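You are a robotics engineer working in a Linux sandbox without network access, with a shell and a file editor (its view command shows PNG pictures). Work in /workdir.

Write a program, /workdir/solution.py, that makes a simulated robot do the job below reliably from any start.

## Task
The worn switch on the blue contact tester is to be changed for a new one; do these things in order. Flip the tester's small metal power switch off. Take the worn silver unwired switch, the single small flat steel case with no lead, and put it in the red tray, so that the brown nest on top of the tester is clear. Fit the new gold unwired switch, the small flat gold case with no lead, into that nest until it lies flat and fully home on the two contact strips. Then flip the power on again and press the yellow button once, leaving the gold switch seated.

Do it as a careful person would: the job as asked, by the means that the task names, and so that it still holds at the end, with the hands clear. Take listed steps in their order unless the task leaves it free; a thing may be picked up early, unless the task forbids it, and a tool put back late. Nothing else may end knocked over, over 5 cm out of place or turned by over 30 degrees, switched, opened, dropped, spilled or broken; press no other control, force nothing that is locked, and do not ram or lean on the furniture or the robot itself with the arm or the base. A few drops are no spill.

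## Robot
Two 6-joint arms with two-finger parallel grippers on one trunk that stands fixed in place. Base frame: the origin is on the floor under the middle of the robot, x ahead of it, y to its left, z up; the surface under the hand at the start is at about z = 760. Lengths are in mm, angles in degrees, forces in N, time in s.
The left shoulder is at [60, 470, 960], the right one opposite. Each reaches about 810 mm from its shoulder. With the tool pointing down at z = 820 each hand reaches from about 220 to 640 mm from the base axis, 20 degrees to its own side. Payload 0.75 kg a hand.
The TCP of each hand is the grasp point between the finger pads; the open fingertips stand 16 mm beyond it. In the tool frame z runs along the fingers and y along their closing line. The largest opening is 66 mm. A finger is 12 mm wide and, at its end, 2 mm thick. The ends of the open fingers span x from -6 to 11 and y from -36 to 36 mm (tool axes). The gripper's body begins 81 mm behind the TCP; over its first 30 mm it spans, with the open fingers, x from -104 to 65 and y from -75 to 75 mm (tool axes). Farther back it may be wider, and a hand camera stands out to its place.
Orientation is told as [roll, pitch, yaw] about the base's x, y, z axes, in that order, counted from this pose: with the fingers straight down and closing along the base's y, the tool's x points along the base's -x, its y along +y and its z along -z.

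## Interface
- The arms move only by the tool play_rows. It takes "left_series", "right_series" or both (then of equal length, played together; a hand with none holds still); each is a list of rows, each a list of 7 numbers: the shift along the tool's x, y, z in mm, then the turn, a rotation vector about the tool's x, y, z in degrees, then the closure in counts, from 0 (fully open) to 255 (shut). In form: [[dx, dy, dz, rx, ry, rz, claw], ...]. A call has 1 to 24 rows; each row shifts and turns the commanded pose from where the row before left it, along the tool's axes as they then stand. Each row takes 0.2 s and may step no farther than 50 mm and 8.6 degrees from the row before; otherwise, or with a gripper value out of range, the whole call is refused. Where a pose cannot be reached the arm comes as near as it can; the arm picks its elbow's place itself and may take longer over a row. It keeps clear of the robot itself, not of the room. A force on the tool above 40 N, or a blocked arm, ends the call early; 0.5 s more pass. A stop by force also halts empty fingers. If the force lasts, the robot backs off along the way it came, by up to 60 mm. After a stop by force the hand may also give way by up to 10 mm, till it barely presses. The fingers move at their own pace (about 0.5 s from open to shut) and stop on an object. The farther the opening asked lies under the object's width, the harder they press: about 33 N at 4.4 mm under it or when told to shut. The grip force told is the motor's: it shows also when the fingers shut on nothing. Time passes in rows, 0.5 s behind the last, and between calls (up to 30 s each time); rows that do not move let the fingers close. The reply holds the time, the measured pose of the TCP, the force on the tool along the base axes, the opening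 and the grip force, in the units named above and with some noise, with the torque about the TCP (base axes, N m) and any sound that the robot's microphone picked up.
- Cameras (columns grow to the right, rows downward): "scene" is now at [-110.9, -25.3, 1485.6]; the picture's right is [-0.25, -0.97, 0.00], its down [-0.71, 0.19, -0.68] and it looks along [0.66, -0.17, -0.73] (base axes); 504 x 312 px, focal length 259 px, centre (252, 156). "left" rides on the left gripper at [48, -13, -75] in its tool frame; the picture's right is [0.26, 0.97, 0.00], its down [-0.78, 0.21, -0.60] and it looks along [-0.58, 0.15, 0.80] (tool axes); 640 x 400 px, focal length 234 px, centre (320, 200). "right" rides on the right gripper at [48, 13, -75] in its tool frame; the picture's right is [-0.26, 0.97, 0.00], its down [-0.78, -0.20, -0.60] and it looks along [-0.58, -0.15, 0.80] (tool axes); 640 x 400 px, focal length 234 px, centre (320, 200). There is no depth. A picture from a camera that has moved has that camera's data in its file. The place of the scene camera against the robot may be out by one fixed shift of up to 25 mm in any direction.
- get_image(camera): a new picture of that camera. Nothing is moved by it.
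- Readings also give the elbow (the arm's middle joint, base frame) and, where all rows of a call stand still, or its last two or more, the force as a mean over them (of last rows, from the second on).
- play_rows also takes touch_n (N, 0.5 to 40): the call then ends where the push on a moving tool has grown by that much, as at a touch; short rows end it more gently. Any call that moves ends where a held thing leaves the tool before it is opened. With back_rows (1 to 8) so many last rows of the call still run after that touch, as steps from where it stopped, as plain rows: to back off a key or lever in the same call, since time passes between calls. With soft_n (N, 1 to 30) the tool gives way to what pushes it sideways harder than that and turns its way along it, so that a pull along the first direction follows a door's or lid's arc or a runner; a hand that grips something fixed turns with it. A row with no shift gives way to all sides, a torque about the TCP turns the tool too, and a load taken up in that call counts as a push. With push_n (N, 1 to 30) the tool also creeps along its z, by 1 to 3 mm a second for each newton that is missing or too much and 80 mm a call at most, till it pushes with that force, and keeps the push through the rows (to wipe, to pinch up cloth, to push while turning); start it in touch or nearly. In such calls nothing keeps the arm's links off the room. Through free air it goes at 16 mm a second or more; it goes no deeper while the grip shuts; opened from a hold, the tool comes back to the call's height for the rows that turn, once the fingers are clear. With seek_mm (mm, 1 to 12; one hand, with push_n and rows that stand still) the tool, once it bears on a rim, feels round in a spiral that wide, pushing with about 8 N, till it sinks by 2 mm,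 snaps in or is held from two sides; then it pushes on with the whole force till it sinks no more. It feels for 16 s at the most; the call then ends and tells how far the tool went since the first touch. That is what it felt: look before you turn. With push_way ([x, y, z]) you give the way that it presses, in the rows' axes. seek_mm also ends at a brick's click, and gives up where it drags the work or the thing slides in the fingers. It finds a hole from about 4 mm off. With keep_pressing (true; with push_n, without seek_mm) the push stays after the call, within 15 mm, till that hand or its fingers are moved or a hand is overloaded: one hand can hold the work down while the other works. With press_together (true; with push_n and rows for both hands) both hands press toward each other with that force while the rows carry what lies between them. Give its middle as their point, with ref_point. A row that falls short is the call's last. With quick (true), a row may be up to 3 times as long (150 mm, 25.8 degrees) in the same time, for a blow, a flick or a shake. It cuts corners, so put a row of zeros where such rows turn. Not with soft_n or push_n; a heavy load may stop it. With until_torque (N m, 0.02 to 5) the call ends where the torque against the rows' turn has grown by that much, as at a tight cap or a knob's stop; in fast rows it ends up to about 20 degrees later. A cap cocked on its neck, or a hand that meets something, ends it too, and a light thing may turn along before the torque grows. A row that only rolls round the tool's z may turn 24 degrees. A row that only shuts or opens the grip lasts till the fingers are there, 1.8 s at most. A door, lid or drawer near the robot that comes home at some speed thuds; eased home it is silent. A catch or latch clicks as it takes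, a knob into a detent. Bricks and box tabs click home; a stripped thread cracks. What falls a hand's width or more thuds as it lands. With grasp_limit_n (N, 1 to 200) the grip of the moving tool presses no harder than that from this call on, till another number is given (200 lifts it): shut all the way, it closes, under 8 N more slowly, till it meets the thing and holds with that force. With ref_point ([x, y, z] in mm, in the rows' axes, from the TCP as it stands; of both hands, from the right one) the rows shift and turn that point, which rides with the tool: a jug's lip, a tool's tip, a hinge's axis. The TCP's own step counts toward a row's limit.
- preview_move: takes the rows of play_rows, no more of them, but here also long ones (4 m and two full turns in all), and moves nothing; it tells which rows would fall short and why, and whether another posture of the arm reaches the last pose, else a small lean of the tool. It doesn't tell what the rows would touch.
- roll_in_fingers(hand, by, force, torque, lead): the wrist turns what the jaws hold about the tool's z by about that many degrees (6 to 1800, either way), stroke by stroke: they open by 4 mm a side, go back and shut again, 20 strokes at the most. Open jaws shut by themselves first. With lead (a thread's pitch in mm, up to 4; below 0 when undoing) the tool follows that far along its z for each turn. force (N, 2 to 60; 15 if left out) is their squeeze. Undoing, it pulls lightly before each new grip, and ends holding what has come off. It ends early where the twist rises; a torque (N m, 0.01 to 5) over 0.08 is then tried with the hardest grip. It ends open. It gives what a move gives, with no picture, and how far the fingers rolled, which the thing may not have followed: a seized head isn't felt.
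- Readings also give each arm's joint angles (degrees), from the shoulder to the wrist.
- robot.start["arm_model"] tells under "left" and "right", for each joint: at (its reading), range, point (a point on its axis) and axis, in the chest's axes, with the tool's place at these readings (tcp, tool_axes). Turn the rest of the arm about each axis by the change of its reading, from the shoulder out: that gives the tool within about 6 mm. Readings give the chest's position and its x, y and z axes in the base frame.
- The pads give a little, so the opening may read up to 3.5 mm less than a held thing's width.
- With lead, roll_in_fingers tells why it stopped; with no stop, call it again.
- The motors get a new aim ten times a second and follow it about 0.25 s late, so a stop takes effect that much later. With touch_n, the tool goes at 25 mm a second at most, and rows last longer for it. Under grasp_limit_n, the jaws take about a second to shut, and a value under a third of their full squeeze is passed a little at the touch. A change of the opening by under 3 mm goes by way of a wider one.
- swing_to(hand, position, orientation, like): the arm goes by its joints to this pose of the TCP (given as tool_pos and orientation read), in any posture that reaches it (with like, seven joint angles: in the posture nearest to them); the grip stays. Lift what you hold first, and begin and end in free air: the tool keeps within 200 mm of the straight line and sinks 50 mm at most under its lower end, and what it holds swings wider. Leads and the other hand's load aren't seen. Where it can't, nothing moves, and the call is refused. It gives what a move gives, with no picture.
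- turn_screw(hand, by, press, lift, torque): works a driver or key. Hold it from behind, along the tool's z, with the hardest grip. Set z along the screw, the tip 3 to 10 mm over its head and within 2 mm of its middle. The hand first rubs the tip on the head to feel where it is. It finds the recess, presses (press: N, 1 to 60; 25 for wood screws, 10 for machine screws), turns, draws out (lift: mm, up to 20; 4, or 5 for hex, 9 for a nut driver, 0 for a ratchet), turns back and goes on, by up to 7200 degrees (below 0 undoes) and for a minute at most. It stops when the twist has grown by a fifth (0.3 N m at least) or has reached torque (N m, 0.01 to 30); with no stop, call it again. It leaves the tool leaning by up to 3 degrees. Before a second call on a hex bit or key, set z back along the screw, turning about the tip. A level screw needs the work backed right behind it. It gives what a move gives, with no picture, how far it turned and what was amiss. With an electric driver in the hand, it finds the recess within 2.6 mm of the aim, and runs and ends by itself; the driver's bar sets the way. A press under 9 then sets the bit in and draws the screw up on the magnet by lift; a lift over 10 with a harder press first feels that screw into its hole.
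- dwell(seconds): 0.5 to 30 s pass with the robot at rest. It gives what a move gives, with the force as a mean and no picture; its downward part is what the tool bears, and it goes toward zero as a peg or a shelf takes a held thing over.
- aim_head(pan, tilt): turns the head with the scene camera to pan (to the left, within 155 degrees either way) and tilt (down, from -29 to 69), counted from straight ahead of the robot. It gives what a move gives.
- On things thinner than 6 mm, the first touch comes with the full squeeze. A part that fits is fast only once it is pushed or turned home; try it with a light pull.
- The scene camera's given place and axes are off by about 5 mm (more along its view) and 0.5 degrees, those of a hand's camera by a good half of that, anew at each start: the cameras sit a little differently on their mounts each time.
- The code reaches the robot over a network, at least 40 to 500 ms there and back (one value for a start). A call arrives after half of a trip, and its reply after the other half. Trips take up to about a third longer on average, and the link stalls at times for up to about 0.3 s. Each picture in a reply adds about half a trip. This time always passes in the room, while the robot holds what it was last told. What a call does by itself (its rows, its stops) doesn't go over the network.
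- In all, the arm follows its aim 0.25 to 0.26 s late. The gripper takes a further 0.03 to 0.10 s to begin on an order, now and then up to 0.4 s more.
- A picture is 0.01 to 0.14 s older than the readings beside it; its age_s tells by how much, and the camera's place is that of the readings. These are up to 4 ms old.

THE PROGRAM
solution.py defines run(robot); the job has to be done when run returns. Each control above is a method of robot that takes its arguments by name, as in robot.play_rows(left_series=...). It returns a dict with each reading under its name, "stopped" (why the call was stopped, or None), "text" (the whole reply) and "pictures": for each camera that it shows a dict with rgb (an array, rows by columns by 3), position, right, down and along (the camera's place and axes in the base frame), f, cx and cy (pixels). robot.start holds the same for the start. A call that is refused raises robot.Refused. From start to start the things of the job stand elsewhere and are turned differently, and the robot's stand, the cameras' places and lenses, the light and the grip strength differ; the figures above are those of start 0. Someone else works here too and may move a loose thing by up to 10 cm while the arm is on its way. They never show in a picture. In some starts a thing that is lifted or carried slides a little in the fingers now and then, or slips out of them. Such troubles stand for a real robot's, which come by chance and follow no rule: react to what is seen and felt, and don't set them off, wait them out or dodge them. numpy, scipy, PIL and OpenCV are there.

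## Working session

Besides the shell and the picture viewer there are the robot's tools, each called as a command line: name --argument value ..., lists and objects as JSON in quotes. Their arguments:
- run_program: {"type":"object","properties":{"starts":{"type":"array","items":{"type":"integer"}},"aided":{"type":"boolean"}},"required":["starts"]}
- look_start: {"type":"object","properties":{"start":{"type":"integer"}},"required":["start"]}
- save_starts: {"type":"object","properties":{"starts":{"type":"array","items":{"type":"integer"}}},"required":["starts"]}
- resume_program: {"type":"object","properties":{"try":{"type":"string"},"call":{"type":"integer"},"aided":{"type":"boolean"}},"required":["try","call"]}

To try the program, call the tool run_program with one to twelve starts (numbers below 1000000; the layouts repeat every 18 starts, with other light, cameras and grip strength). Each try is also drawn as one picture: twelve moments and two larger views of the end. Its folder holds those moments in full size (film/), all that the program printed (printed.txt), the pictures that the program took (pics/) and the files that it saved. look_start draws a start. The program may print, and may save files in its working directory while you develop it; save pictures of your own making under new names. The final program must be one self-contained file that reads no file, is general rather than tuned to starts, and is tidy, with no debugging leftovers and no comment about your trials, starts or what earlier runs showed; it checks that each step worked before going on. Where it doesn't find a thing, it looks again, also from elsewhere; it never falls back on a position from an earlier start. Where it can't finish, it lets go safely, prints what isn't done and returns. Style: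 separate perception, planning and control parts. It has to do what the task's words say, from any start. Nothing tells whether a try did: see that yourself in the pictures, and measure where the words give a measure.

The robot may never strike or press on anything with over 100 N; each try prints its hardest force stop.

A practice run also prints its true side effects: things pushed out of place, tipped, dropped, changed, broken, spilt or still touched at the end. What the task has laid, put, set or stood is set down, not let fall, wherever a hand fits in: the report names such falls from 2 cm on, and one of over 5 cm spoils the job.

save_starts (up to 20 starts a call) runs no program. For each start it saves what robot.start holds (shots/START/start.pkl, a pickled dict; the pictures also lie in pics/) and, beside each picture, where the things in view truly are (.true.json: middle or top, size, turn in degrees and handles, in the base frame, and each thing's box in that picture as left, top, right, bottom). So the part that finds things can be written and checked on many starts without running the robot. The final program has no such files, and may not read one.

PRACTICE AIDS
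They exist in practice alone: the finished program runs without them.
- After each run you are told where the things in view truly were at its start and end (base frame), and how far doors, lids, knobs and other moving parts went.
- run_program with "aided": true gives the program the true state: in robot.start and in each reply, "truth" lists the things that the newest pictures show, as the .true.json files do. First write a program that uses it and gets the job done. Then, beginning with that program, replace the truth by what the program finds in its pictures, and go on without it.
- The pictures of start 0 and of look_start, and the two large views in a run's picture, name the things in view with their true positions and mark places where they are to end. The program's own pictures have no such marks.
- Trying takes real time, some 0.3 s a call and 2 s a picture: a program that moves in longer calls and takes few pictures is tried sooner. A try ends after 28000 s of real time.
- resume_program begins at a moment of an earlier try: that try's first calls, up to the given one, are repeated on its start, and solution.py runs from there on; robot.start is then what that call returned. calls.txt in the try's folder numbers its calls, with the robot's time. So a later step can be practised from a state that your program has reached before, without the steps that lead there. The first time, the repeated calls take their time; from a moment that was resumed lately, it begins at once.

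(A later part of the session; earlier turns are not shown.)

run_program --starts '[118,119,120,121,122,123,124,125,126,128,130,131]'

```text
start 118: the program ran to its end; ended at 232 s after 153 calls; force stops 0; side effects: none; picture: runs/050_start118/film.png
truly, at the start (base frame, mm): unwired switch middle [500.0, 115.0, 836.0], turned -90.0 degrees; red parts tray top [320.0, -120.0, 763.0], turned -90.0 degrees; unwired switch middle [340.0, 100.0, 764.0], turned -90.0 degrees; tester nest top [500.0, 132.0, 830.0], turned -90.0 degrees; parts tray middle [320.0, -120.0, 780.0], turned -90.0 degrees; heat dial middle [514.0, -231.0, 845.0], turned to 0.0 degrees (shut 0.0, open 180.0); cooling fan switch middle [510.0, -286.0, 852.0], turned to -18.0 degrees (shut -18.0, open 18.0); wired switch middle [314.0, 449.0, 843.0], turned -47.0 degrees; switch bunch middle [473.0, 430.0, 789.0], turned -90.0 degrees; white sleeve bunch middle [475.0, 458.0, 822.0], turned -87.0 degrees; switch bunch middle [536.0, 382.0, 805.0], turned -90.0 degrees; wired switch middle [327.0, 500.0, 805.0], turned -159.0 degrees; wired switch middle [346.0, 544.0, 858.0], turned -72.0 degrees; switch bunch middle [464.0, 509.0, 821.0], turned -90.0 degrees; white sleeve bunch middle [540.0, 429.0, 828.0], turned -91.0 degrees
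truly, at the end (base frame, mm): tester power switch middle [501.0, 7.0, 839.0], turned to 18.0 degrees (shut -18.0, open 18.0); unwired switch middle [324.0, -115.0, 768.0], turned -57.0 degrees; red parts tray top [322.0, -117.0, 763.0], turned -90.0 degrees; unwired switch middle [499.0, 132.0, 834.0], turned -90.0 degrees; tester nest top [500.0, 132.0, 830.0], turned -90.0 degrees; test button middle [497.0, 60.0, 827.0], slid to -0.0 (shut 0.0, open 4.0); wired switch middle [314.0, 449.0, 843.0], turned -47.0 degrees; wired switch middle [346.0, 544.0, 858.0], turned -72.0 degrees; cooling fan switch middle [510.0, -286.0, 852.0], turned to -18.0 degrees (shut -18.0, open 18.0); wired switch middle [328.0, 596.0, 870.0], turned -100.0 degrees; white sleeve bunch middle [475.0, 458.0, 822.0], turned -87.0 degrees; heat dial middle [514.0, -231.0, 845.0], turned to 0.0 degrees (shut 0.0, open 180.0); switch bunch middle [464.0, 509.0, 821.0], turned -90.0 degrees; switch bunch middle [473.0, 430.0, 789.0], turned -90.0 degrees; wired switch middle [386.0, 598.0, 857.0], turned -75.0 degrees; steel case middle [283.0, 563.0, 764.0], turned -106.0 degrees
truly, parts that move: heat dial turns from 0 (shut) to 180 (open) degrees: 0 at the start, 0 to 0 on the way, 0 at the end; cooling fan switch turns from -18 (shut) to 18 (open) degrees: -18 at the start, -18 to -18 on the way, -18 at the end; tester power switch turns from -18 (shut) to 18 (open) degrees: 18 at the start, -18 to 18 on the way, 18 at the end; test button slides from 0 (shut) to 4 (open) mm: -0 at the start, -0 to 4 on the way, -0 at the end
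done: find the tester
done: switch the power off
done: put the silver switch in the red tray
done: seat the gold switch in the nest
done: switch the power on
done: press the yellow button

start 119: the program ran to its end; ended at 267 s after 152 calls; force stops 0; side effects: none; picture: runs/050_start119/film.png
truly, at the start (base frame, mm): tester power switch middle [551.0, 7.0, 839.0], turned to 18.0 degrees (shut -18.0, open 18.0); unwired switch middle [550.0, 115.0, 836.0], turned -90.0 degrees; red parts tray top [370.0, -120.0, 763.0], turned -90.0 degrees; unwired switch middle [390.0, 100.0, 764.0], turned -90.0 degrees; tester nest top [550.0, 132.0, 830.0], turned -90.0 degrees; test button middle [547.0, 60.0, 827.0], slid to -0.0 (shut 0.0, open 4.0); parts tray middle [370.0, -120.0, 780.0], turned -90.0 degrees; wired switch middle [364.0, 449.0, 843.0], turned -47.0 degrees; switch bunch middle [523.0, 430.0, 789.0], turned -90.0 degrees; white sleeve bunch middle [525.0, 458.0, 822.0], turned -87.0 degrees; switch bunch middle [586.0, 382.0, 805.0], turned -90.0 degrees; wired switch middle [377.0, 500.0, 805.0], turned -159.0 degrees; wired switch middle [396.0, 544.0, 858.0], turned -72.0 degrees; switch bunch middle [514.0, 509.0, 821.0], turned -90.0 degrees; heat dial middle [564.0, -231.0, 845.0], turned to 0.0 degrees (shut 0.0, open 180.0); white sleeve bunch middle [590.0, 429.0, 828.0], turned -91.0 degrees
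truly, at the end (base frame, mm): tester power switch middle [551.0, 7.0, 839.0], turned to 18.0 degrees (shut -18.0, open 18.0); unwired switch middle [375.0, -121.0, 768.0], turned -149.0 degrees; red parts tray top [371.0, -119.0, 763.0], turned -90.0 degrees; unwired switch middle [551.0, 131.0, 834.0], turned -90.0 degrees; tester nest top [550.0, 132.0, 830.0], turned -90.0 degrees; test button middle [547.0, 60.0, 827.0], slid to -0.0 (shut 0.0, open 4.0); wired switch middle [364.0, 449.0, 843.0], turned -47.0 degrees; wired switch middle [396.0, 544.0, 858.0], turned -72.0 degrees; steel case middle [317.0, 481.0, 764.0], turned -110.0 degrees; wired switch middle [382.0, 588.0, 862.0], turned -76.0 degrees; wired switch middle [378.0, 596.0, 870.0], turned -100.0 degrees; white sleeve bunch middle [525.0, 458.0, 822.0], turned -87.0 degrees; wired switch middle [360.0, 563.0, 789.0], turned -81.0 degrees; cooling fan switch middle [560.0, -286.0, 852.0], turned to -18.0 degrees (shut -18.0, open 18.0); switch bunch middle [514.0, 509.0, 821.0], turned -90.0 degrees; switch bunch middle [523.0, 430.0, 789.0], turned -90.0 degrees
truly, parts that move: tester power switch turns from -18 (shut) to 18 (open) degrees: 18 at the start, -18 to 18 on the way, 18 at the end; test button slides from 0 (shut) to 4 (open) mm: -0 at the start, -0 to 4 on the way, -0 at the end; heat dial turns from 0 (shut) to 180 (open) degrees: 0 at the start, 0 to 0 on the way, 0 at the end; cooling fan switch turns from -18 (shut) to 18 (open) degrees: -18 at the start, -18 to -18 on the way, -18 at the end
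done: find the tester
done: switch the power off
done: put the silver switch in the red tray
done: seat the gold switch in the nest
done: switch the power on
done: press the yellow button

start 120: the program ran to its end; ended at 241 s after 152 calls; force stops 0; side effects: none; picture: runs/050_start120/film.png
truly, at the start (base frame, mm): tester power switch middle [501.0, 7.0, 839.0], turned to 18.0 degrees (shut -18.0, open 18.0); unwired switch middle [500.0, 115.0, 836.0], turned -90.0 degrees; red parts tray top [320.0, -120.0, 763.0], turned -90.0 degrees; unwired switch middle [340.0, 100.0, 764.0], turned -90.0 degrees; tester nest top [500.0, 132.0, 830.0], turned -90.0 degrees; test button middle [497.0, 60.0, 827.0], slid to -0.0 (shut 0.0, open 4.0); parts tray middle [320.0, -120.0, 780.0], turned -90.0 degrees; wired switch middle [314.0, 449.0, 843.0], turned -47.0 degrees; switch bunch middle [536.0, 382.0, 805.0], turned -90.0 degrees; white sleeve bunch middle [475.0, 458.0, 822.0], turned -87.0 degrees; switch bunch middle [473.0, 430.0, 789.0], turned -90.0 degrees; heat dial middle [514.0, -231.0, 845.0], turned to 0.0 degrees (shut 0.0, open 180.0); white sleeve bunch middle [540.0, 429.0, 828.0], turned -91.0 degrees; switch bunch middle [463.0, 509.0, 821.0], turned -90.0 degrees; wired switch middle [327.0, 500.0, 805.0], turned -159.0 degrees; wired switch middle [346.0, 544.0, 858.0], turned -72.0 degrees
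truly, at the end (base frame, mm): tester power switch middle [501.0, 7.0, 839.0], turned to 18.0 degrees (shut -18.0, open 18.0); unwired switch middle [318.0, -96.0, 768.0], turned -179.0 degrees; red parts tray top [321.0, -122.0, 763.0], turned -90.0 degrees; unwired switch middle [500.0, 132.0, 834.0], turned -90.0 degrees; tester nest top [500.0, 132.0, 830.0], turned -90.0 degrees; test button middle [497.0, 60.0, 827.0], slid to -0.0 (shut 0.0, open 4.0); wired switch middle [314.0, 449.0, 843.0], turned -47.0 degrees; wired switch middle [346.0, 544.0, 858.0], turned -72.0 degrees; wired switch middle [327.0, 500.0, 805.0], turned -159.0 degrees; wired switch middle [331.0, 588.0, 862.0], turned -76.0 degrees; wired switch middle [328.0, 596.0, 870.0], turned -100.0 degrees; white sleeve bunch middle [475.0, 458.0, 822.0], turned -87.0 degrees; wired switch middle [401.0, 566.0, 858.0], turned -91.0 degrees; steel case middle [267.0, 481.0, 764.0], turned -110.0 degrees; switch bunch middle [463.0, 509.0, 821.0], turned -90.0 degrees; cooling fan switch middle [510.0, -286.0, 852.0], turned to -18.0 degrees (shut -18.0, open 18.0)
truly, parts that move: tester power switch turns from -18 (shut) to 18 (open) degrees: 18 at the start, -18 to 18 on the way, 18 at the end; test button slides from 0 (shut) to 4 (open) mm: -0 at the start, -0 to 4 on the way, -0 at the end; heat dial turns from 0 (shut) to 180 (open) degrees: 0 at the start, 0 to 0 on the way, 0 at the end; cooling fan switch turns from -18 (shut) to 18 (open) degrees: -18 at the start, -18 to -18 on the way, -18 at the end
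done: find the tester
done: switch the power off
done: put the silver switch in the red tray
done: seat the gold switch in the nest
done: switch the power on
done: press the yellow button

start 121: the program ran to its end; ended at 219 s after 144 calls; force stops 0; side effects: none; picture: runs/050_start121/film.png
truly, at the start (base frame, mm): tester power switch middle [501.0, 107.0, 839.0], turned to 18.0 degrees (shut -18.0, open 18.0); unwired switch middle [500.0, 215.0, 836.0], turned -90.0 degrees; red parts tray top [359.0, -132.0, 763.0], turned -82.0 degrees; unwired switch middle [376.0, 145.0, 764.0], turned 113.0 degrees; tester nest top [500.0, 232.0, 830.0], turned -90.0 degrees; test button middle [497.0, 160.0, 827.0], slid to -0.0 (shut 0.0, open 4.0); parts tray middle [359.0, -132.0, 780.0], turned -82.0 degrees; heat dial middle [514.0, -131.0, 845.0], turned to 0.0 degrees (shut 0.0, open 180.0); cooling fan switch middle [510.0, -186.0, 852.0], turned to -18.0 degrees (shut -18.0, open 18.0); wired switch middle [314.0, 549.0, 843.0], turned -47.0 degrees
truly, at the end (base frame, mm): tester power switch middle [501.0, 107.0, 839.0], turned to 18.0 degrees (shut -18.0, open 18.0); unwired switch middle [362.0, -128.0, 768.0], turned -60.0 degrees; red parts tray top [359.0, -132.0, 763.0], turned -82.0 degrees; unwired switch middle [500.0, 233.0, 834.0], turned 90.0 degrees; tester nest top [500.0, 232.0, 830.0], turned -90.0 degrees; test button middle [497.0, 160.0, 827.0], slid to -0.0 (shut 0.0, open 4.0); wired switch middle [314.0, 549.0, 843.0], turned -47.0 degrees; white sleeve bunch middle [475.0, 558.0, 822.0], turned -87.0 degrees; wired switch middle [346.0, 644.0, 858.0], turned -72.0 degrees; switch bunch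 middle [473.0, 530.0, 789.0], turned -90.0 degrees; parts tray middle [359.0, -132.0, 780.0], turned -82.0 degrees; steel case middle [267.0, 581.0, 764.0], turned -110.0 degrees; switch bunch middle [464.0, 609.0, 821.0], turned -90.0 degrees; switch bunch middle [536.0, 482.0, 805.0], turned -90.0 degrees; heat dial middle [514.0, -131.0, 845.0], turned to 0.0 degrees (shut 0.0, open 180.0); white sleeve bunch middle [540.0, 529.0, 828.0], turned -91.0 degrees
truly, parts that move: tester power switch turns from -18 (shut) to 18 (open) degrees: 18 at the start, -18 to 18 on the way, 18 at the end; test button slides from 0 (shut) to 4 (open) mm: -0 at the start, -0 to 4 on the way, -0 at the end; heat dial turns from 0 (shut) to 180 (open) degrees: 0 at the start, 0 to 0 on the way, 0 at the end; cooling fan switch turns from -18 (shut) to 18 (open) degrees: -18 at the start, -18 to -18 on the way, -18 at the end
done: find the tester
done: switch the power off
done: put the silver switch in the red tray
done: seat the gold switch in the nest
done: switch the power on
done: press the yellow button

start 122: the program ran to its end; ended at 212 s after 146 calls; force stops 0; side effects: none; picture: runs/050_start122/film.png
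truly, at the start (base frame, mm): tester power switch middle [501.0, 7.0, 839.0], turned to 18.0 degrees (shut -18.0, open 18.0); unwired switch middle [500.0, 115.0, 836.0], turned -90.0 degrees; red parts tray top [320.0, -120.0, 763.0], turned -90.0 degrees; unwired switch middle [340.0, 100.0, 764.0], turned -90.0 degrees; tester nest top [500.0, 132.0, 830.0], turned -90.0 degrees; test button middle [497.0, 60.0, 827.0], slid to -0.0 (shut 0.0, open 4.0); parts tray middle [320.0, -120.0, 780.0], turned -90.0 degrees; heat dial middle [514.0, -231.0, 845.0], turned to 0.0 degrees (shut 0.0, open 180.0); wired switch middle [314.0, 449.0, 843.0], turned -47.0 degrees; cooling fan switch middle [510.0, -286.0, 852.0], turned to -18.0 degrees (shut -18.0, open 18.0); switch bunch middle [536.0, 382.0, 805.0], turned -90.0 degrees; switch bunch middle [473.0, 430.0, 789.0], turned -90.0 degrees; white sleeve bunch middle [475.0, 458.0, 822.0], turned -87.0 degrees; white sleeve bunch middle [540.0, 429.0, 828.0], turned -91.0 degrees; switch bunch middle [464.0, 509.0, 821.0], turned -90.0 degrees; wired switch middle [327.0, 500.0, 805.0], turned -159.0 degrees
truly, at the end (base frame, mm): tester power switch middle [501.0, 7.0, 839.0], turned to 18.0 degrees (shut -18.0, open 18.0); unwired switch middle [323.0, -119.0, 768.0], turned -58.0 degrees; red parts tray top [322.0, -118.0, 763.0], turned -90.0 degrees; unwired switch middle [499.0, 133.0, 834.0], turned -90.0 degrees; tester nest top [500.0, 132.0, 830.0], turned -90.0 degrees; test button middle [497.0, 60.0, 827.0], slid to -0.0 (shut 0.0, open 4.0); wired switch middle [314.0, 449.0, 843.0], turned -47.0 degrees; wired switch middle [346.0, 544.0, 858.0], turned -72.0 degrees; wired switch middle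 [328.0, 596.0, 870.0], turned -100.0 degrees; cooling fan switch middle [510.0, -286.0, 852.0], turned to -18.0 degrees (shut -18.0, open 18.0); steel case middle [267.0, 481.0, 764.0], turned -110.0 degrees; white sleeve bunch middle [475.0, 458.0, 822.0], turned -87.0 degrees; wired switch middle [401.0, 566.0, 858.0], turned -91.0 degrees; switch bunch middle [464.0, 509.0, 821.0], turned -90.0 degrees; switch bunch middle [473.0, 430.0, 789.0], turned -90.0 degrees; heat dial middle [514.0, -231.0, 845.0], turned to 0.0 degrees (shut 0.0, open 180.0)
truly, parts that move: tester power switch turns from -18 (shut) to 18 (open) degrees: 18 at the start, -18 to 18 on the way, 18 at the end; test button slides from 0 (shut) to 4 (open) mm: -0 at the start, -0 to 4 on the way, -0 at the end; heat dial turns from 0 (shut) to 180 (open) degrees: 0 at the start, 0 to 0 on the way, 0 at the end; cooling fan switch turns from -18 (shut) to 18 (open) degrees: -18 at the start, -18 to -18 on the way, -18 at the end
done: find the tester
done: switch the power off
done: put the silver switch in the red tray
done: seat the gold switch in the nest
done: switch the power on
done: press the yellow button

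start 123: the program ran to its end; ended at 266 s after 165 calls; force stops 0; side effects: none; picture: runs/050_start123/film.png
truly, at the start (base frame, mm): tester power switch middle [551.0, -43.0, 839.0], turned to 18.0 degrees (shut -18.0, open 18.0); unwired switch middle [550.0, 65.0, 836.0], turned -90.0 degrees; red parts tray top [370.0, -170.0, 763.0], turned -90.0 degrees; unwired switch middle [390.0, 50.0, 764.0], turned -90.0 degrees; tester nest top [550.0, 82.0, 830.0], turned -90.0 degrees; test button middle [547.0, 10.0, 827.0], slid to -0.0 (shut 0.0, open 4.0); parts tray middle [370.0, -170.0, 780.0], turned -90.0 degrees; wired switch middle [364.0, 399.0, 843.0], turned -47.0 degrees; heat dial middle [564.0, -281.0, 845.0], turned to 0.0 degrees (shut 0.0, open 180.0); wired switch middle [377.0, 450.0, 805.0], turned -159.0 degrees; steel case middle [317.0, 431.0, 764.0], turned -110.0 degrees; switch bunch middle [523.0, 380.0, 789.0], turned -90.0 degrees; white sleeve bunch middle [525.0, 408.0, 822.0], turned -87.0 degrees
truly, at the end (base frame, mm): tester power switch middle [551.0, -43.0, 839.0], turned to 17.9 degrees (shut -18.0, open 18.0); unwired switch middle [369.0, -171.0, 768.0], turned -59.0 degrees; red parts tray top [370.0, -169.0, 763.0], turned -90.0 degrees; unwired switch middle [549.0, 83.0, 834.0], turned -91.0 degrees; tester nest top [550.0, 82.0, 830.0], turned -90.0 degrees; test button middle [547.0, 10.0, 827.0], slid to -0.0 (shut 0.0, open 4.0); wired switch middle [364.0, 399.0, 843.0], turned -47.0 degrees; wired switch middle [396.0, 494.0, 858.0], turned -72.0 degrees; wired switch middle [378.0, 546.0, 870.0], turned -100.0 degrees; steel case middle [317.0, 431.0, 764.0], turned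 -110.0 degrees; wired switch middle [451.0, 516.0, 858.0], turned -91.0 degrees; wired switch middle [360.0, 513.0, 789.0], turned -81.0 degrees; white sleeve bunch middle [525.0, 408.0, 822.0], turned -87.0 degrees; switch bunch middle [514.0, 459.0, 821.0], turned -90.0 degrees; cooling fan switch middle [560.0, -336.0, 852.0], turned to -18.0 degrees (shut -18.0, open 18.0); steel case middle [333.0, 513.0, 764.0], turned -106.0 degrees
truly, parts that move: tester power switch turns from -18 (shut) to 18 (open) degrees: 18 at the start, -18 to 18 on the way, 17.9 at the end; test button slides from 0 (shut) to 4 (open) mm: -0 at the start, -0 to 4 on the way, -0 at the end; heat dial turns from 0 (shut) to 180 (open) degrees: 0 at the start, 0 to 0 on the way, 0 at the end; cooling fan switch turns from -18 (shut) to 18 (open) degrees: -18 at the start, -18 to -18 on the way, -18 at the end
done: find the tester
done: switch the power off
done: put the silver switch in the red tray
done: seat the gold switch in the nest
done: switch the power on
done: press the yellow button

start 124: the program ran to its end; ended at 191 s after 132 calls; force stops 0; side effects: none; picture: runs/050_start124/film.png
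truly, at the start (base frame, mm): tester power switch middle [501.0, -43.0, 839.0], turned to 18.0 degrees (shut -18.0, open 18.0); unwired switch middle [505.0, 97.0, 836.0], turned 62.0 degrees; red parts tray top [356.0, -97.0, 763.0], turned 64.0 degrees; unwired switch middle [280.0, 42.0, 764.0], turned -171.0 degrees; tester nest top [500.0, 82.0, 830.0], turned -90.0 degrees; test button middle [497.0, 10.0, 827.0], slid to -0.0 (shut 0.0, open 4.0); parts tray middle [356.0, -97.0, 780.0], turned 64.0 degrees; wired switch middle [314.0, 399.0, 843.0], turned -47.0 degrees; heat dial middle [514.0, -281.0, 845.0], turned to 0.0 degrees (shut 0.0, open 180.0); switch bunch middle [473.0, 380.0, 789.0], turned -90.0 degrees; switch bunch middle [536.0, 332.0, 805.0], turned -90.0 degrees; white sleeve bunch middle [475.0, 408.0, 822.0], turned -87.0 degrees; wired switch middle [327.0, 450.0, 805.0], turned -159.0 degrees; wired switch middle [346.0, 494.0, 858.0], turned -72.0 degrees; switch bunch middle [464.0, 459.0, 821.0], turned -90.0 degrees; white sleeve bunch middle [540.0, 379.0, 828.0], turned -91.0 degrees
truly, at the end (base frame, mm): tester power switch middle [501.0, -43.0, 839.0], turned to 18.0 degrees (shut -18.0, open 18.0); unwired switch middle [362.0, -99.0, 768.0], turned 30.0 degrees; red parts tray top [356.0, -98.0, 763.0], turned 64.0 degrees; unwired switch middle [498.0, 82.0, 834.0], turned -90.0 degrees; tester nest top [500.0, 82.0, 830.0], turned -90.0 degrees; test button middle [497.0, 10.0, 827.0], slid to -0.0 (shut 0.0, open 4.0); wired switch middle [346.0, 494.0, 858.0], turned -72.0 degrees; wired switch middle [328.0, 546.0, 870.0], turned -100.0 degrees; wired switch middle [401.0, 516.0, 858.0], turned -91.0 degrees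; white sleeve bunch middle [475.0, 408.0, 822.0], turned -87.0 degrees; wired switch middle [386.0, 548.0, 857.0], turned -75.0 degrees; switch bunch middle [464.0, 459.0, 821.0], turned -90.0 degrees; cooling fan switch middle [510.0, -336.0, 852.0], turned to -18.0 degrees (shut -18.0, open 18.0); switch bunch middle [473.0, 380.0, 789.0], turned -90.0 degrees; heat dial middle [514.0, -281.0, 845.0], turned to 0.0 degrees (shut 0.0, open 180.0); steel case middle [283.0, 513.0, 764.0], turned -106.0 degrees
truly, parts that move: tester power switch turns from -18 (shut) to 18 (open) degrees: 18 at the start, -18 to 18 on the way, 18 at the end; test button slides from 0 (shut) to 4 (open) mm: -0 at the start, -0 to 4 on the way, -0 at the end; heat dial turns from 0 (shut) to 180 (open) degrees: 0 at the start, 0 to 0 on the way, 0 at the end; cooling fan switch turns from -18 (shut) to 18 (open) degrees: -18 at the start, -18 to -18 on the way, -18 at the end
done: find the tester
done: switch the power off
done: put the silver switch in the red tray
done: seat the gold switch in the nest
done: switch the power on
done: press the yellow button

start 125: the program ran to its end; ended at 383 s after 299 calls; force stops 0; side effects: none; picture: runs/050_start125/film.png
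truly, at the start (base frame, mm): tester power switch middle [501.0, -93.0, 839.0], turned to 18.0 degrees (shut -18.0, open 18.0); unwired switch middle [495.0, 33.0, 835.0], turned 8.0 degrees; red parts tray top [353.0, -190.0, 763.0], turned 159.0 degrees; unwired switch middle [354.0, 53.0, 764.0], turned -107.0 degrees; tester nest top [500.0, 32.0, 830.0], turned -90.0 degrees; test button middle [497.0, -40.0, 827.0], slid to -0.0 (shut 0.0, open 4.0); parts tray middle [353.0, -190.0, 780.0], turned 159.0 degrees; heat dial middle [514.0, -331.0, 845.0], turned to 0.0 degrees (shut 0.0, open 180.0); wired switch middle [314.0, 349.0, 843.0], turned -47.0 degrees; switch bunch middle [473.0, 330.0, 789.0], turned -90.0 degrees; white sleeve bunch middle [475.0, 358.0, 822.0], turned -87.0 degrees; wired switch middle [327.0, 400.0, 805.0], turned -159.0 degrees; switch bunch middle [536.0, 282.0, 805.0], turned -90.0 degrees; wired switch middle [346.0, 444.0, 858.0], turned -72.0 degrees; steel case middle [267.0, 381.0, 764.0], turned -110.0 degrees; switch bunch middle [464.0, 409.0, 821.0], turned -90.0 degrees
truly, at the end (base frame, mm): tester power switch middle [501.0, -93.0, 839.0], turned to 18.0 degrees (shut -18.0, open 18.0); unwired switch middle [358.0, -189.0, 768.0], turned 120.0 degrees; red parts tray top [355.0, -188.0, 763.0], turned 159.0 degrees; unwired switch middle [499.0, 33.0, 834.0], turned -90.0 degrees; tester nest top [500.0, 32.0, 830.0], turned -90.0 degrees; test button middle [497.0, -40.0, 827.0], slid to -0.0 (shut 0.0, open 4.0); wired switch middle [314.0, 349.0, 843.0], turned -47.0 degrees; wired switch middle [346.0, 444.0, 858.0], turned -72.0 degrees; wired switch middle [328.0, 496.0, 870.0], turned -100.0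 degrees; wired switch middle [401.0, 466.0, 858.0], turned -91.0 degrees; wired switch middle [386.0, 498.0, 857.0], turned -75.0 degrees; wired switch middle [310.0, 463.0, 789.0], turned -81.0 degrees; steel case middle [267.0, 381.0, 764.0], turned -110.0 degrees; switch bunch middle [464.0, 409.0, 821.0], turned -90.0 degrees; white sleeve bunch middle [475.0, 358.0, 822.0], turned -87.0 degrees; switch lead middle [464.0, 472.0, 845.0]
truly, parts that move: tester power switch turns from -18 (shut) to 18 (open) degrees: 18 at the start, -18 to 18 on the way, 18 at the end; test button slides from 0 (shut) to 4 (open) mm: -0 at the start, -0 to 4 on the way, -0 at the end; heat dial turns from 0 (shut) to 180 (open) degrees: 0 at the start, 0 to 0 on the way, 0 at the end; cooling fan switch turns from -18 (shut) to 18 (open) degrees: -18 at the start, -18 to -18 on the way, -18 at the end
done: find the tester
done: switch the power off
done: put the silver switch in the red tray
done: seat the gold switch in the nest
done: switch the power on
done: press the yellow button

start 126: the program ran to its end; ended at 278 s after 160 calls; force stops 0; side effects: none; picture: runs/050_start126/film.png
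truly, at the start (base frame, mm): tester power switch middle [501.0, -43.0, 839.0], turned to 18.0 degrees (shut -18.0, open 18.0); unwired switch middle [500.0, 65.0, 836.0], turned -90.0 degrees; red parts tray top [320.0, -170.0, 763.0], turned -90.0 degrees; unwired switch middle [340.0, 50.0, 764.0], turned -90.0 degrees; tester nest top [500.0, 82.0, 830.0], turned -90.0 degrees; test button middle [497.0, 10.0, 827.0], slid to -0.0 (shut 0.0, open 4.0); parts tray middle [320.0, -170.0, 780.0], turned -90.0 degrees; wired switch middle [314.0, 399.0, 843.0], turned -47.0 degrees; switch bunch middle [536.0, 332.0, 805.0], turned -90.0 degrees; heat dial middle [514.0, -281.0, 845.0], turned to 0.0 degrees (shut 0.0, open 180.0); switch bunch middle [473.0, 380.0, 789.0], turned -90.0 degrees; white sleeve bunch middle [475.0, 408.0, 822.0], turned -87.0 degrees; white sleeve bunch middle [540.0, 379.0, 828.0], turned -91.0 degrees; switch bunch middle [463.0, 459.0, 821.0], turned -90.0 degrees; wired switch middle [327.0, 450.0, 805.0], turned -159.0 degrees; wired switch middle [346.0, 494.0, 858.0], turned -72.0 degrees
truly, at the end (base frame, mm): tester power switch middle [501.0, -43.0, 839.0], turned to 17.9 degrees (shut -18.0, open 18.0); unwired switch middle [318.0, -171.0, 768.0], turned -61.0 degrees; red parts tray top [321.0, -169.0, 763.0], turned -90.0 degrees; unwired switch middle [500.0, 82.0, 834.0], turned -90.0 degrees; tester nest top [500.0, 82.0, 830.0], turned -90.0 degrees; test button middle [497.0, 10.0, 827.0], slid to -0.0 (shut 0.0, open 4.0); wired switch middle [346.0, 494.0, 858.0], turned -72.0 degrees; wired switch middle [328.0, 546.0, 870.0], turned -100.0 degrees; wired switch middle [401.0, 516.0, 858.0], turned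 -91.0 degrees; wired switch middle [386.0, 548.0, 857.0], turned -75.0 degrees; white sleeve bunch middle [475.0, 408.0, 822.0], turned -87.0 degrees; switch bunch middle [463.0, 459.0, 821.0], turned -90.0 degrees; wired switch middle [310.0, 513.0, 789.0], turned -81.0 degrees; switch bunch middle [473.0, 380.0, 789.0], turned -90.0 degrees; cooling fan switch middle [510.0, -336.0, 852.0], turned to -18.0 degrees (shut -18.0, open 18.0); steel case middle [283.0, 513.0, 764.0], turned -106.0 degrees
truly, parts that move: tester power switch turns from -18 (shut) to 18 (open) degrees: 18 at the start, -18 to 18 on the way, 17.9 at the end; test button slides from 0 (shut) to 4 (open) mm: -0 at the start, -0 to 4 on the way, -0 at the end; heat dial turns from 0 (shut) to 180 (open) degrees: 0 at the start, 0 to 0 on the way, 0 at the end; cooling fan switch turns from -18 (shut) to 18 (open) degrees: -18 at the start, -18 to -18 on the way, -18 at the end
done: find the tester
done: switch the power off
done: put the silver switch in the red tray
done: seat the gold switch in the nest
done: switch the power on
done: press the yellow button

start 128: the program ran to its end; ended at 315 s after 168 calls; force stops 0; side effects: spare was dropped, not set down; unwired switch was let fall 7 cm into its place; picture: runs/050_start128/film.png
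truly, at the start (base frame, mm): tester power switch middle [501.0, 7.0, 839.0], turned to 18.0 degrees (shut -18.0, open 18.0); unwired switch middle [500.0, 115.0, 836.0], turned -90.0 degrees; red parts tray top [320.0, -120.0, 763.0], turned -90.0 degrees; unwired switch middle [340.0, 100.0, 764.0], turned -90.0 degrees; tester nest top [500.0, 132.0, 830.0], turned -90.0 degrees; test button middle [497.0, 60.0, 827.0], slid to -0.0 (shut 0.0, open 4.0); parts tray middle [320.0, -120.0, 780.0], turned -90.0 degrees; heat dial middle [514.0, -231.0, 845.0], turned to 0.0 degrees (shut 0.0, open 180.0); wired switch middle [314.0, 449.0, 843.0], turned -47.0 degrees; switch bunch middle [536.0, 382.0, 805.0], turned -90.0 degrees; switch bunch middle [473.0, 430.0, 789.0], turned -90.0 degrees; white sleeve bunch middle [475.0, 458.0, 822.0], turned -87.0 degrees; white sleeve bunch middle [540.0, 429.0, 828.0], turned -91.0 degrees; switch bunch middle [464.0, 509.0, 821.0], turned -90.0 degrees; wired switch middle [327.0, 500.0, 805.0], turned -159.0 degrees; wired switch middle [346.0, 544.0, 858.0], turned -72.0 degrees
truly, at the end (base frame, mm): tester power switch middle [501.0, 7.0, 839.0], turned to 18.0 degrees (shut -18.0, open 18.0); unwired switch middle [288.0, -58.0, 773.0], turned -20.0 degrees; red parts tray top [320.0, -120.0, 763.0], turned -90.0 degrees; unwired switch middle [499.0, 132.0, 834.0], turned -90.0 degrees; tester nest top [500.0, 132.0, 830.0], turned -90.0 degrees; test button middle [497.0, 60.0, 827.0], slid to -0.0 (shut 0.0, open 4.0); wired switch middle [314.0, 449.0, 843.0], turned -47.0 degrees; wired switch middle [346.0, 544.0, 858.0], turned -72.0 degrees; wired switch middle [328.0, 596.0, 870.0], turned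 -100.0 degrees; white sleeve bunch middle [475.0, 458.0, 822.0], turned -87.0 degrees; wired switch middle [401.0, 566.0, 858.0], turned -91.0 degrees; switch bunch middle [464.0, 509.0, 821.0], turned -90.0 degrees; steel case middle [267.0, 481.0, 764.0], turned -110.0 degrees; switch bunch middle [473.0, 430.0, 789.0], turned -90.0 degrees; wired switch middle [386.0, 598.0, 857.0], turned -75.0 degrees; cooling fan switch middle [510.0, -286.0, 852.0], turned to -18.0 degrees (shut -18.0, open 18.0)
truly, parts that move: tester power switch turns from -18 (shut) to 18 (open) degrees: 18 at the start, -18 to 18 on the way, 18 at the end; test button slides from 0 (shut) to 4 (open) mm: -0 at the start, -0 to 4 on the way, -0 at the end; heat dial turns from 0 (shut) to 180 (open) degrees: 0 at the start, 0 to 0 on the way, 0 at the end; cooling fan switch turns from -18 (shut) to 18 (open) degrees: -18 at the start, -18 to -18 on the way, -18 at the end
done: find the tester
done: switch the power off
silver switch: the case slipped from the fingers; looking again
silver switch: it fell into place and could not be set down anew
done: put the silver switch in the red tray
done: seat the gold switch in the nest
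done: switch the power on
done: press the yellow button

start 130: the program ran to its end; ended at 168 s after 134 calls; force stops 0; side effects: none; picture: runs/050_start130/film.png
truly, at the start (base frame, mm): unwired switch middle [562.0, 239.0, 836.0], turned -126.0 degrees; red parts tray top [418.0, 73.0, 763.0], turned 125.0 degrees; unwired switch middle [322.0, 285.0, 764.0], turned 101.0 degrees; tester nest top [550.0, 232.0, 830.0], turned -90.0 degrees; test button middle [547.0, 160.0, 827.0], slid to -0.0 (shut 0.0, open 4.0); parts tray middle [418.0, 73.0, 780.0], turned 125.0 degrees; heat dial middle [564.0, -131.0, 845.0], turned to 0.0 degrees (shut 0.0, open 180.0); cooling fan switch middle [560.0, -186.0, 852.0], turned to -18.0 degrees (shut -18.0, open 18.0); wired switch middle [364.0, 549.0, 843.0], turned -47.0 degrees
truly, at the end (base frame, mm): tester power switch middle [551.0, 107.0, 839.0], turned to 18.0 degrees (shut -18.0, open 18.0); unwired switch middle [421.0, 70.0, 768.0], turned -125.0 degrees; red parts tray top [419.0, 72.0, 763.0], turned 125.0 degrees; unwired switch middle [551.0, 233.0, 834.0], turned 90.0 degrees; tester nest top [550.0, 232.0, 830.0], turned -90.0 degrees; test button middle [547.0, 160.0, 827.0], slid to -0.0 (shut 0.0, open 4.0); wired switch middle [364.0, 549.0, 843.0], turned -47.0 degrees; wired switch middle [396.0, 644.0, 858.0], turned -72.0 degrees; steel case middle [317.0, 581.0, 764.0], turned -110.0 degrees; white sleeve bunch middle [525.0, 558.0, 822.0], turned -87.0 degrees; switch bunch middle [523.0, 530.0, 789.0], turned -90.0 degrees; wired switch middle [382.0, 688.0, 862.0], turned -76.0 degrees; switch bunch middle [514.0, 609.0, 821.0], turned -90.0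 degrees; wired switch middle [378.0, 696.0, 870.0], turned -100.0 degrees; wired switch middle [451.0, 666.0, 858.0], turned -91.0 degrees; wired switch middle [360.0, 663.0, 789.0], turned -81.0 degrees
truly, parts that move: test button slides from 0 (shut) to 4 (open) mm: -0 at the start, -0 to 4 on the way, -0 at the end; heat dial turns from 0 (shut) to 180 (open) degrees: 0 at the start, 0 to 0 on the way, 0 at the end; cooling fan switch turns from -18 (shut) to 18 (open) degrees: -18 at the start, -18 to -18 on the way, -18 at the end; tester power switch turns from -18 (shut) to 18 (open) degrees: 18 at the start, -18 to 18 on the way, 18 at the end
done: find the tester
done: switch the power off
done: put the silver switch in the red tray
done: seat the gold switch in the nest
done: switch the power on
done: press the yellow button

start 131: the program ran to its end; ended at 158 s after 115 calls; force stops 0; side effects: none; picture: runs/050_start131/film.png
truly, at the start (base frame, mm): tester power switch middle [501.0, 57.0, 839.0], turned to 18.0 degrees (shut -18.0, open 18.0); unwired switch middle [500.0, 165.0, 836.0], turned -90.0 degrees; red parts tray top [320.0, -70.0, 763.0], turned -90.0 degrees; unwired switch middle [340.0, 150.0, 764.0], turned -90.0 degrees; tester nest top [500.0, 182.0, 830.0], turned -90.0 degrees; test button middle [497.0, 110.0, 827.0], slid to -0.0 (shut 0.0, open 4.0); parts tray middle [320.0, -70.0, 780.0], turned -90.0 degrees; heat dial middle [514.0, -181.0, 845.0], turned to 0.0 degrees (shut 0.0, open 180.0); wired switch middle [314.0, 499.0, 843.0], turned -47.0 degrees; white sleeve bunch middle [475.0, 508.0, 822.0], turned -87.0 degrees; switch bunch middle [473.0, 480.0, 789.0], turned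 -90.0 degrees; switch bunch middle [536.0, 432.0, 805.0], turned -90.0 degrees; wired switch middle [346.0, 594.0, 858.0], turned -72.0 degrees; switch bunch middle [464.0, 559.0, 821.0], turned -90.0 degrees; white sleeve bunch middle [540.0, 479.0, 828.0], turned -91.0 degrees; wired switch middle [327.0, 550.0, 805.0], turned -159.0 degrees
truly, at the end (base frame, mm): tester power switch middle [501.0, 57.0, 839.0], turned to 18.0 degrees (shut -18.0, open 18.0); unwired switch middle [326.0, -71.0, 768.0], turned -124.0 degrees; red parts tray top [321.0, -71.0, 763.0], turned -90.0 degrees; unwired switch middle [499.0, 182.0, 834.0], turned -90.0 degrees; tester nest top [500.0, 182.0, 830.0], turned -90.0 degrees; test button middle [497.0, 110.0, 827.0], slid to -0.0 (shut 0.0, open 4.0); wired switch middle [314.0, 499.0, 843.0], turned -47.0 degrees; wired switch middle [346.0, 594.0, 858.0], turned -72.0 degrees; white sleeve bunch middle [475.0, 508.0, 822.0], turned -87.0 degrees; cooling fan switch middle [510.0, -236.0, 852.0], turned to -18.0 degrees (shut -18.0, open 18.0); switch bunch middle [473.0, 480.0, 789.0], turned -90.0 degrees; switch bunch middle [464.0, 559.0, 821.0], turned -90.0 degrees; wired switch middle [401.0, 616.0, 858.0], turned -91.0 degrees; wired switch middle [328.0, 646.0, 870.0], turned -100.0 degrees; switch bunch middle [536.0, 432.0, 805.0], turned -90.0 degrees; white sleeve bunch middle [540.0, 479.0, 828.0], turned -91.0 degrees
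truly, parts that move: tester power switch turns from -18 (shut) to 18 (open) degrees: 18 at the start, -18 to 18 on the way, 18 at the end; test button slides from 0 (shut) to 4 (open) mm: -0 at the start, -0 to 4 on the way, -0 at the end; heat dial turns from 0 (shut) to 180 (open) degrees: 0 at the start, 0 to 0 on the way, 0 at the end; cooling fan switch turns from -18 (shut) to 18 (open) degrees: -18 at the start, -18 to -18 on the way, -18 at the end
done: find the tester
done: switch the power off
done: put the silver switch in the red tray
done: seat the gold switch in the nest
done: switch the power on
done: press the yellow button
```

```bash
cd /workdir; ls; wc -l solution.py; cmp solution.py solution_049_plain.py && echo same; ls runs | tail -20; cat runs/050_start128/printed.txt
```

```text
__pycache__
dev
pics
runs
shots
solution.py
solution_034.py
solution_041.py
solution_049_plain.py
src
src_bak_020
src_bak_027
src_bak_029
src_bak_031
src_bak_033
src_bak_036
src_bak_041
start0
1877 solution.py
same
049_start1062
049_start107
049_start108
049_start109
049_start114
049_start115
049_start116
049_start117
050_start118
050_start119
050_start120
050_start121
050_start122
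050_start123
050_start124
050_start125
050_start126
050_start128
050_start130
050_start131
done: find the tester
done: switch the power off
silver switch: the case slipped from the fingers; looking again
silver switch: it fell into place and could not be set down anew
done: put the silver switch in the red tray
done: seat the gold switch in the nest
done: switch the power on
done: press the yellow button
```

View /workdir/runs/050_start128/film.png

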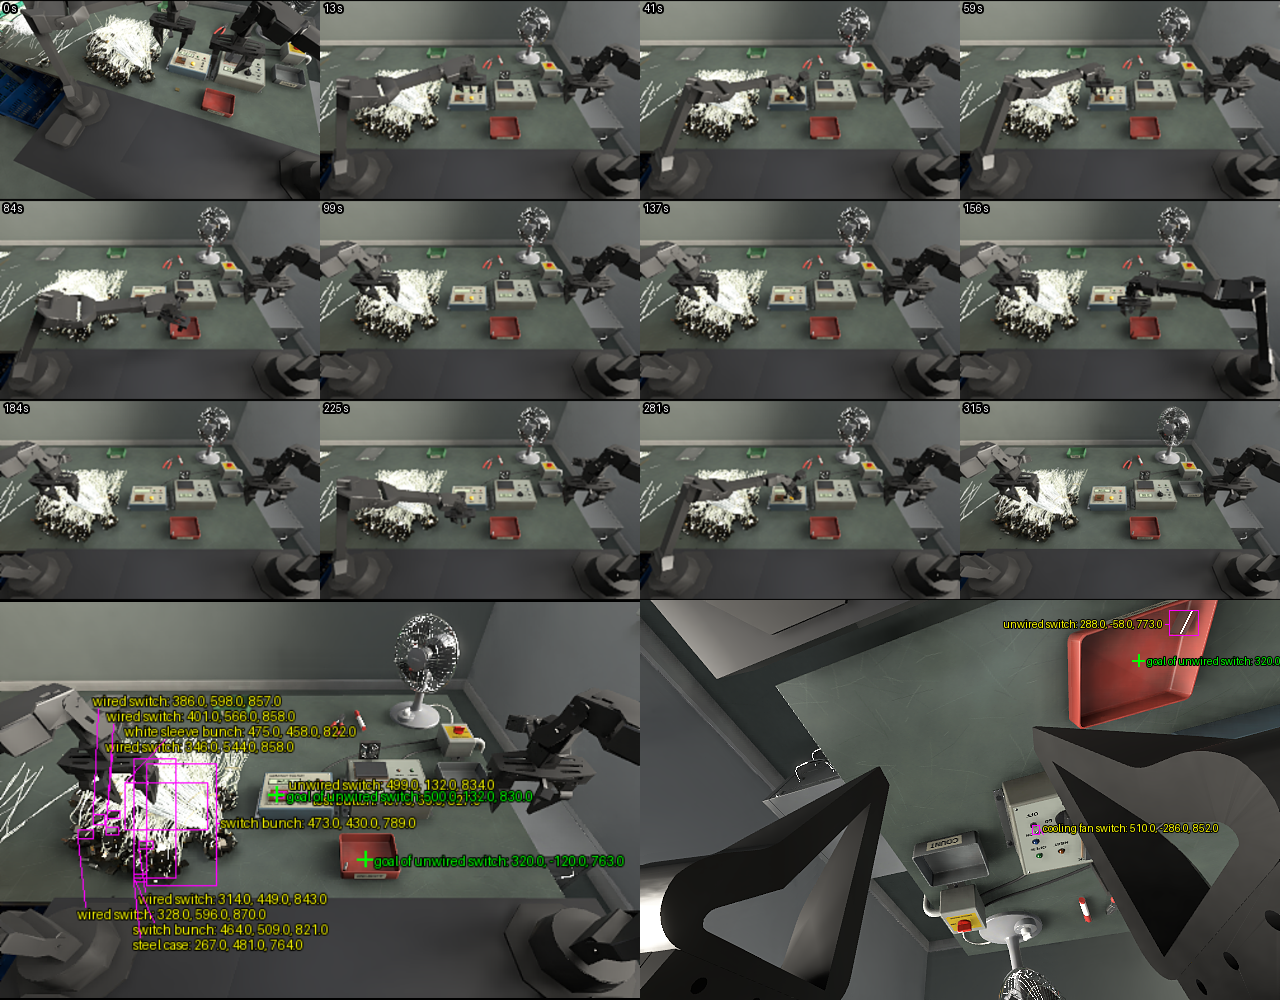

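```bash
cd /workdir; cat runs/050_start128/calls.txt | sed -n 1,200p | cut -c1-200; ls runs/050_start128 runs/050_start128/pics | head -120
```

```text
1 1.5 s aim_head
2 4.3 s play_rows
3 7.8 s play_rows
4 8.1 s get_image
5 13.3 s play_rows
6 15.2 s dwell
7 15.5 s get_image
8 17.9 s play_rows
9 19.7 s dwell
10 20.1 s get_image
11 22.4 s play_rows
12 24.2 s dwell
13 24.6 s get_image
14 29.7 s play_rows
15 31.5 s dwell
16 31.8 s get_image
17 33.9 s play_rows
18 35.3 s play_rows
19 35.7 s get_image
20 37.2 s play_rows
21 38.3 s play_rows
22 39.8 s play_rows
23 40.8 s play_rows
24 42.8 s play_rows
25 46.0 s play_rows
26 47.2 s play_rows
27 47.5 s get_image
28 50.2 s play_rows
29 50.5 s get_image
30 53.4 s play_rows
31 55.5 s play_rows
32 55.9 s get_image
33 58.0 s play_rows
34 59.1 s play_rows
35 59.4 s get_image
36 61.0 s play_rows
37 62.3 s play_rows
38 67.1 s play_rows
39 67.5 s get_image
40 70.0 s play_rows
41 71.9 s play_rows
42 75.8 s play_rows
43 77.2 s play_rows
44 77.6 s get_image
45 80.3 s play_rows
46 80.7 s get_image
47 83.8 s play_rows
48 84.1 s get_image
49 89.2 s play_rows
50 89.6 s get_image
51 93.7 s play_rows
52 94.0 s get_image
53 98.9 s play_rows
54 103.2 s play_rows
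55 105.1 s dwell
56 105.5 s get_image
57 108.0 s play_rows
58 109.9 s dwell
59 110.2 s get_image
60 113.6 s play_rows
61 115.5 s dwell
62 115.8 s get_image
63 118.4 s dwell
64 118.7 s get_image
65 124.8 s play_rows
66 125.1 s get_image
67 127.3 s play_rows
68 127.7 s get_image
69 130.9 s play_rows
70 131.3 s get_image
71 137.1 s play_rows
72 137.4 s get_image
73 141.5 s play_rows
74 141.8 s get_image
75 146.9 s play_rows
76 150.4 s play_rows
77 150.7 s get_image
78 154.1 s play_rows
79 154.5 s get_image
80 156.0 s get_image
81 160.8 s play_rows
82 161.2 s get_image
83 163.5 s play_rows
84 163.9 s get_image
85 167.2 s play_rows
86 167.5 s get_image
87 173.7 s play_rows
88 174.1 s get_image
89 178.3 s play_rows
90 178.6 s get_image
91 183.9 s play_rows
92 187.4 s play_rows
93 187.7 s get_image
94 191.1 s play_rows
95 191.5 s get_image
96 195.0 s play_rows
97 195.3 s get_image
98 198.2 s play_rows
99 198.5 s get_image
100 203.1 s play_rows
101 203.4 s get_image
102 204.4 s get_image
103 212.4 s play_rows
104 212.8 s get_image
105 218.8 s play_rows
106 220.0 s play_rows
107 224.9 s play_rows
108 225.2 s get_image
109 227.1 s play_rows
110 228.1 s play_rows
111 228.4 s get_image
112 229.8 s play_rows
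113 231.0 s play_rows
114 232.1 s play_rows
115 233.1 s play_rows
116 234.2 s play_rows
117 235.2 s play_rows
118 236.2 s play_rows
119 237.3 s play_rows
120 238.6 s play_rows
121 242.9 s play_rows
122 243.2 s get_image
123 245.0 s play_rows
124 246.1 s play_rows
125 246.4 s get_image
126 247.9 s play_rows
127 249.0 s play_rows
128 250.3 s play_rows
129 251.3 s play_rows
130 252.4 s play_rows
131 252.7 s get_image
132 254.5 s play_rows
133 256.8 s play_rows
134 258.4 s play_rows
135 259.6 s play_rows
136 260.0 s get_image
137 262.9 s play_rows
138 263.3 s get_image
139 266.6 s play_rows
140 266.9 s get_image
141 271.5 s play_rows
142 271.9 s get_image
143 277.8 s play_rows
144 278.1 s get_image
145 279.9 s play_rows
146 281.4 s play_rows
147 282.4 s play_rows
148 282.7 s get_image
149 284.2 s play_rows
150 285.2 s play_rows
151 286.3 s play_rows
152 288.0 s play_rows
153 291.1 s play_rows
154 292.3 s play_rows
155 292.7 s get_image
156 295.2 s play_rows
157 295.6 s get_image
158 299.0 s play_rows
159 299.3 s get_image
160 301.1 s play_rows
161 302.5 s play_rows
162 303.6 s play_rows
163 304.8 s play_rows
164 306.7 s play_rows
165 309.1 s play_rows
166 310.6 s play_rows
167 310.9 s get_image
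168 315.2 s play_rows
runs/050_start128:
calls.txt
film
film.png
pics
printed.txt
solution.py

runs/050_start128/pics:
000_left.json
000_left.png
000_right.json
000_right.png
000_scene.json
000_scene.png
005_scene.json
005_scene.png
009_left.json
009_left.png
013_left.json
013_left.png
016_left.json
016_left.png
020_left.json
020_left.png
024_left.json
024_left.png
034_left.json
034_left.png
036_left.json
036_left.png
040_left.json
040_left.png
044_left.json
044_left.png
049_left.json
049_left.png
055_left.json
055_left.png
057_left.json
057_left.png
060_left.json
060_left.png
063_scene.json
063_scene.png
065_left.json
065_left.png
071_right.json
071_right.png
074_right.json
074_right.png
078_right.json
078_right.png
080_right.json
080_right.png
083_right.json
083_right.png
085_right.json
085_right.png
087_right.json
087_right.png
090_scene.json
090_scene.png
092_left.json
092_left.png
096_right.json
096_right.png
098_right.json
098_right.png
099_right.json
099_right.png
102_right.json
102_right.png
104_right.json
104_right.png
107_right.json
107_right.png
109_scene.json
109_scene.png
111_left.json
111_left.png
115_right.json
115_right.png
117_right.json
117_right.png
120_right.json
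120_right.png
122_right.json
122_right.png
124_right.json
124_right.png
125_right.json
125_right.png
128_right.json
128_right.png
133_left.json
133_left.png
136_left.json
136_left.png
148_left.json
148_left.png
151_left.json
151_left.png
158_left.json
158_left.png
163_left.json
163_left.png
165_left.json
165_left.png
168_left.json
168_left.png
170_left.json
170_left.png
172_left.json
172_left.png
177_left.json
177_left.png
184_left.json
184_left.png
186_left.json
```

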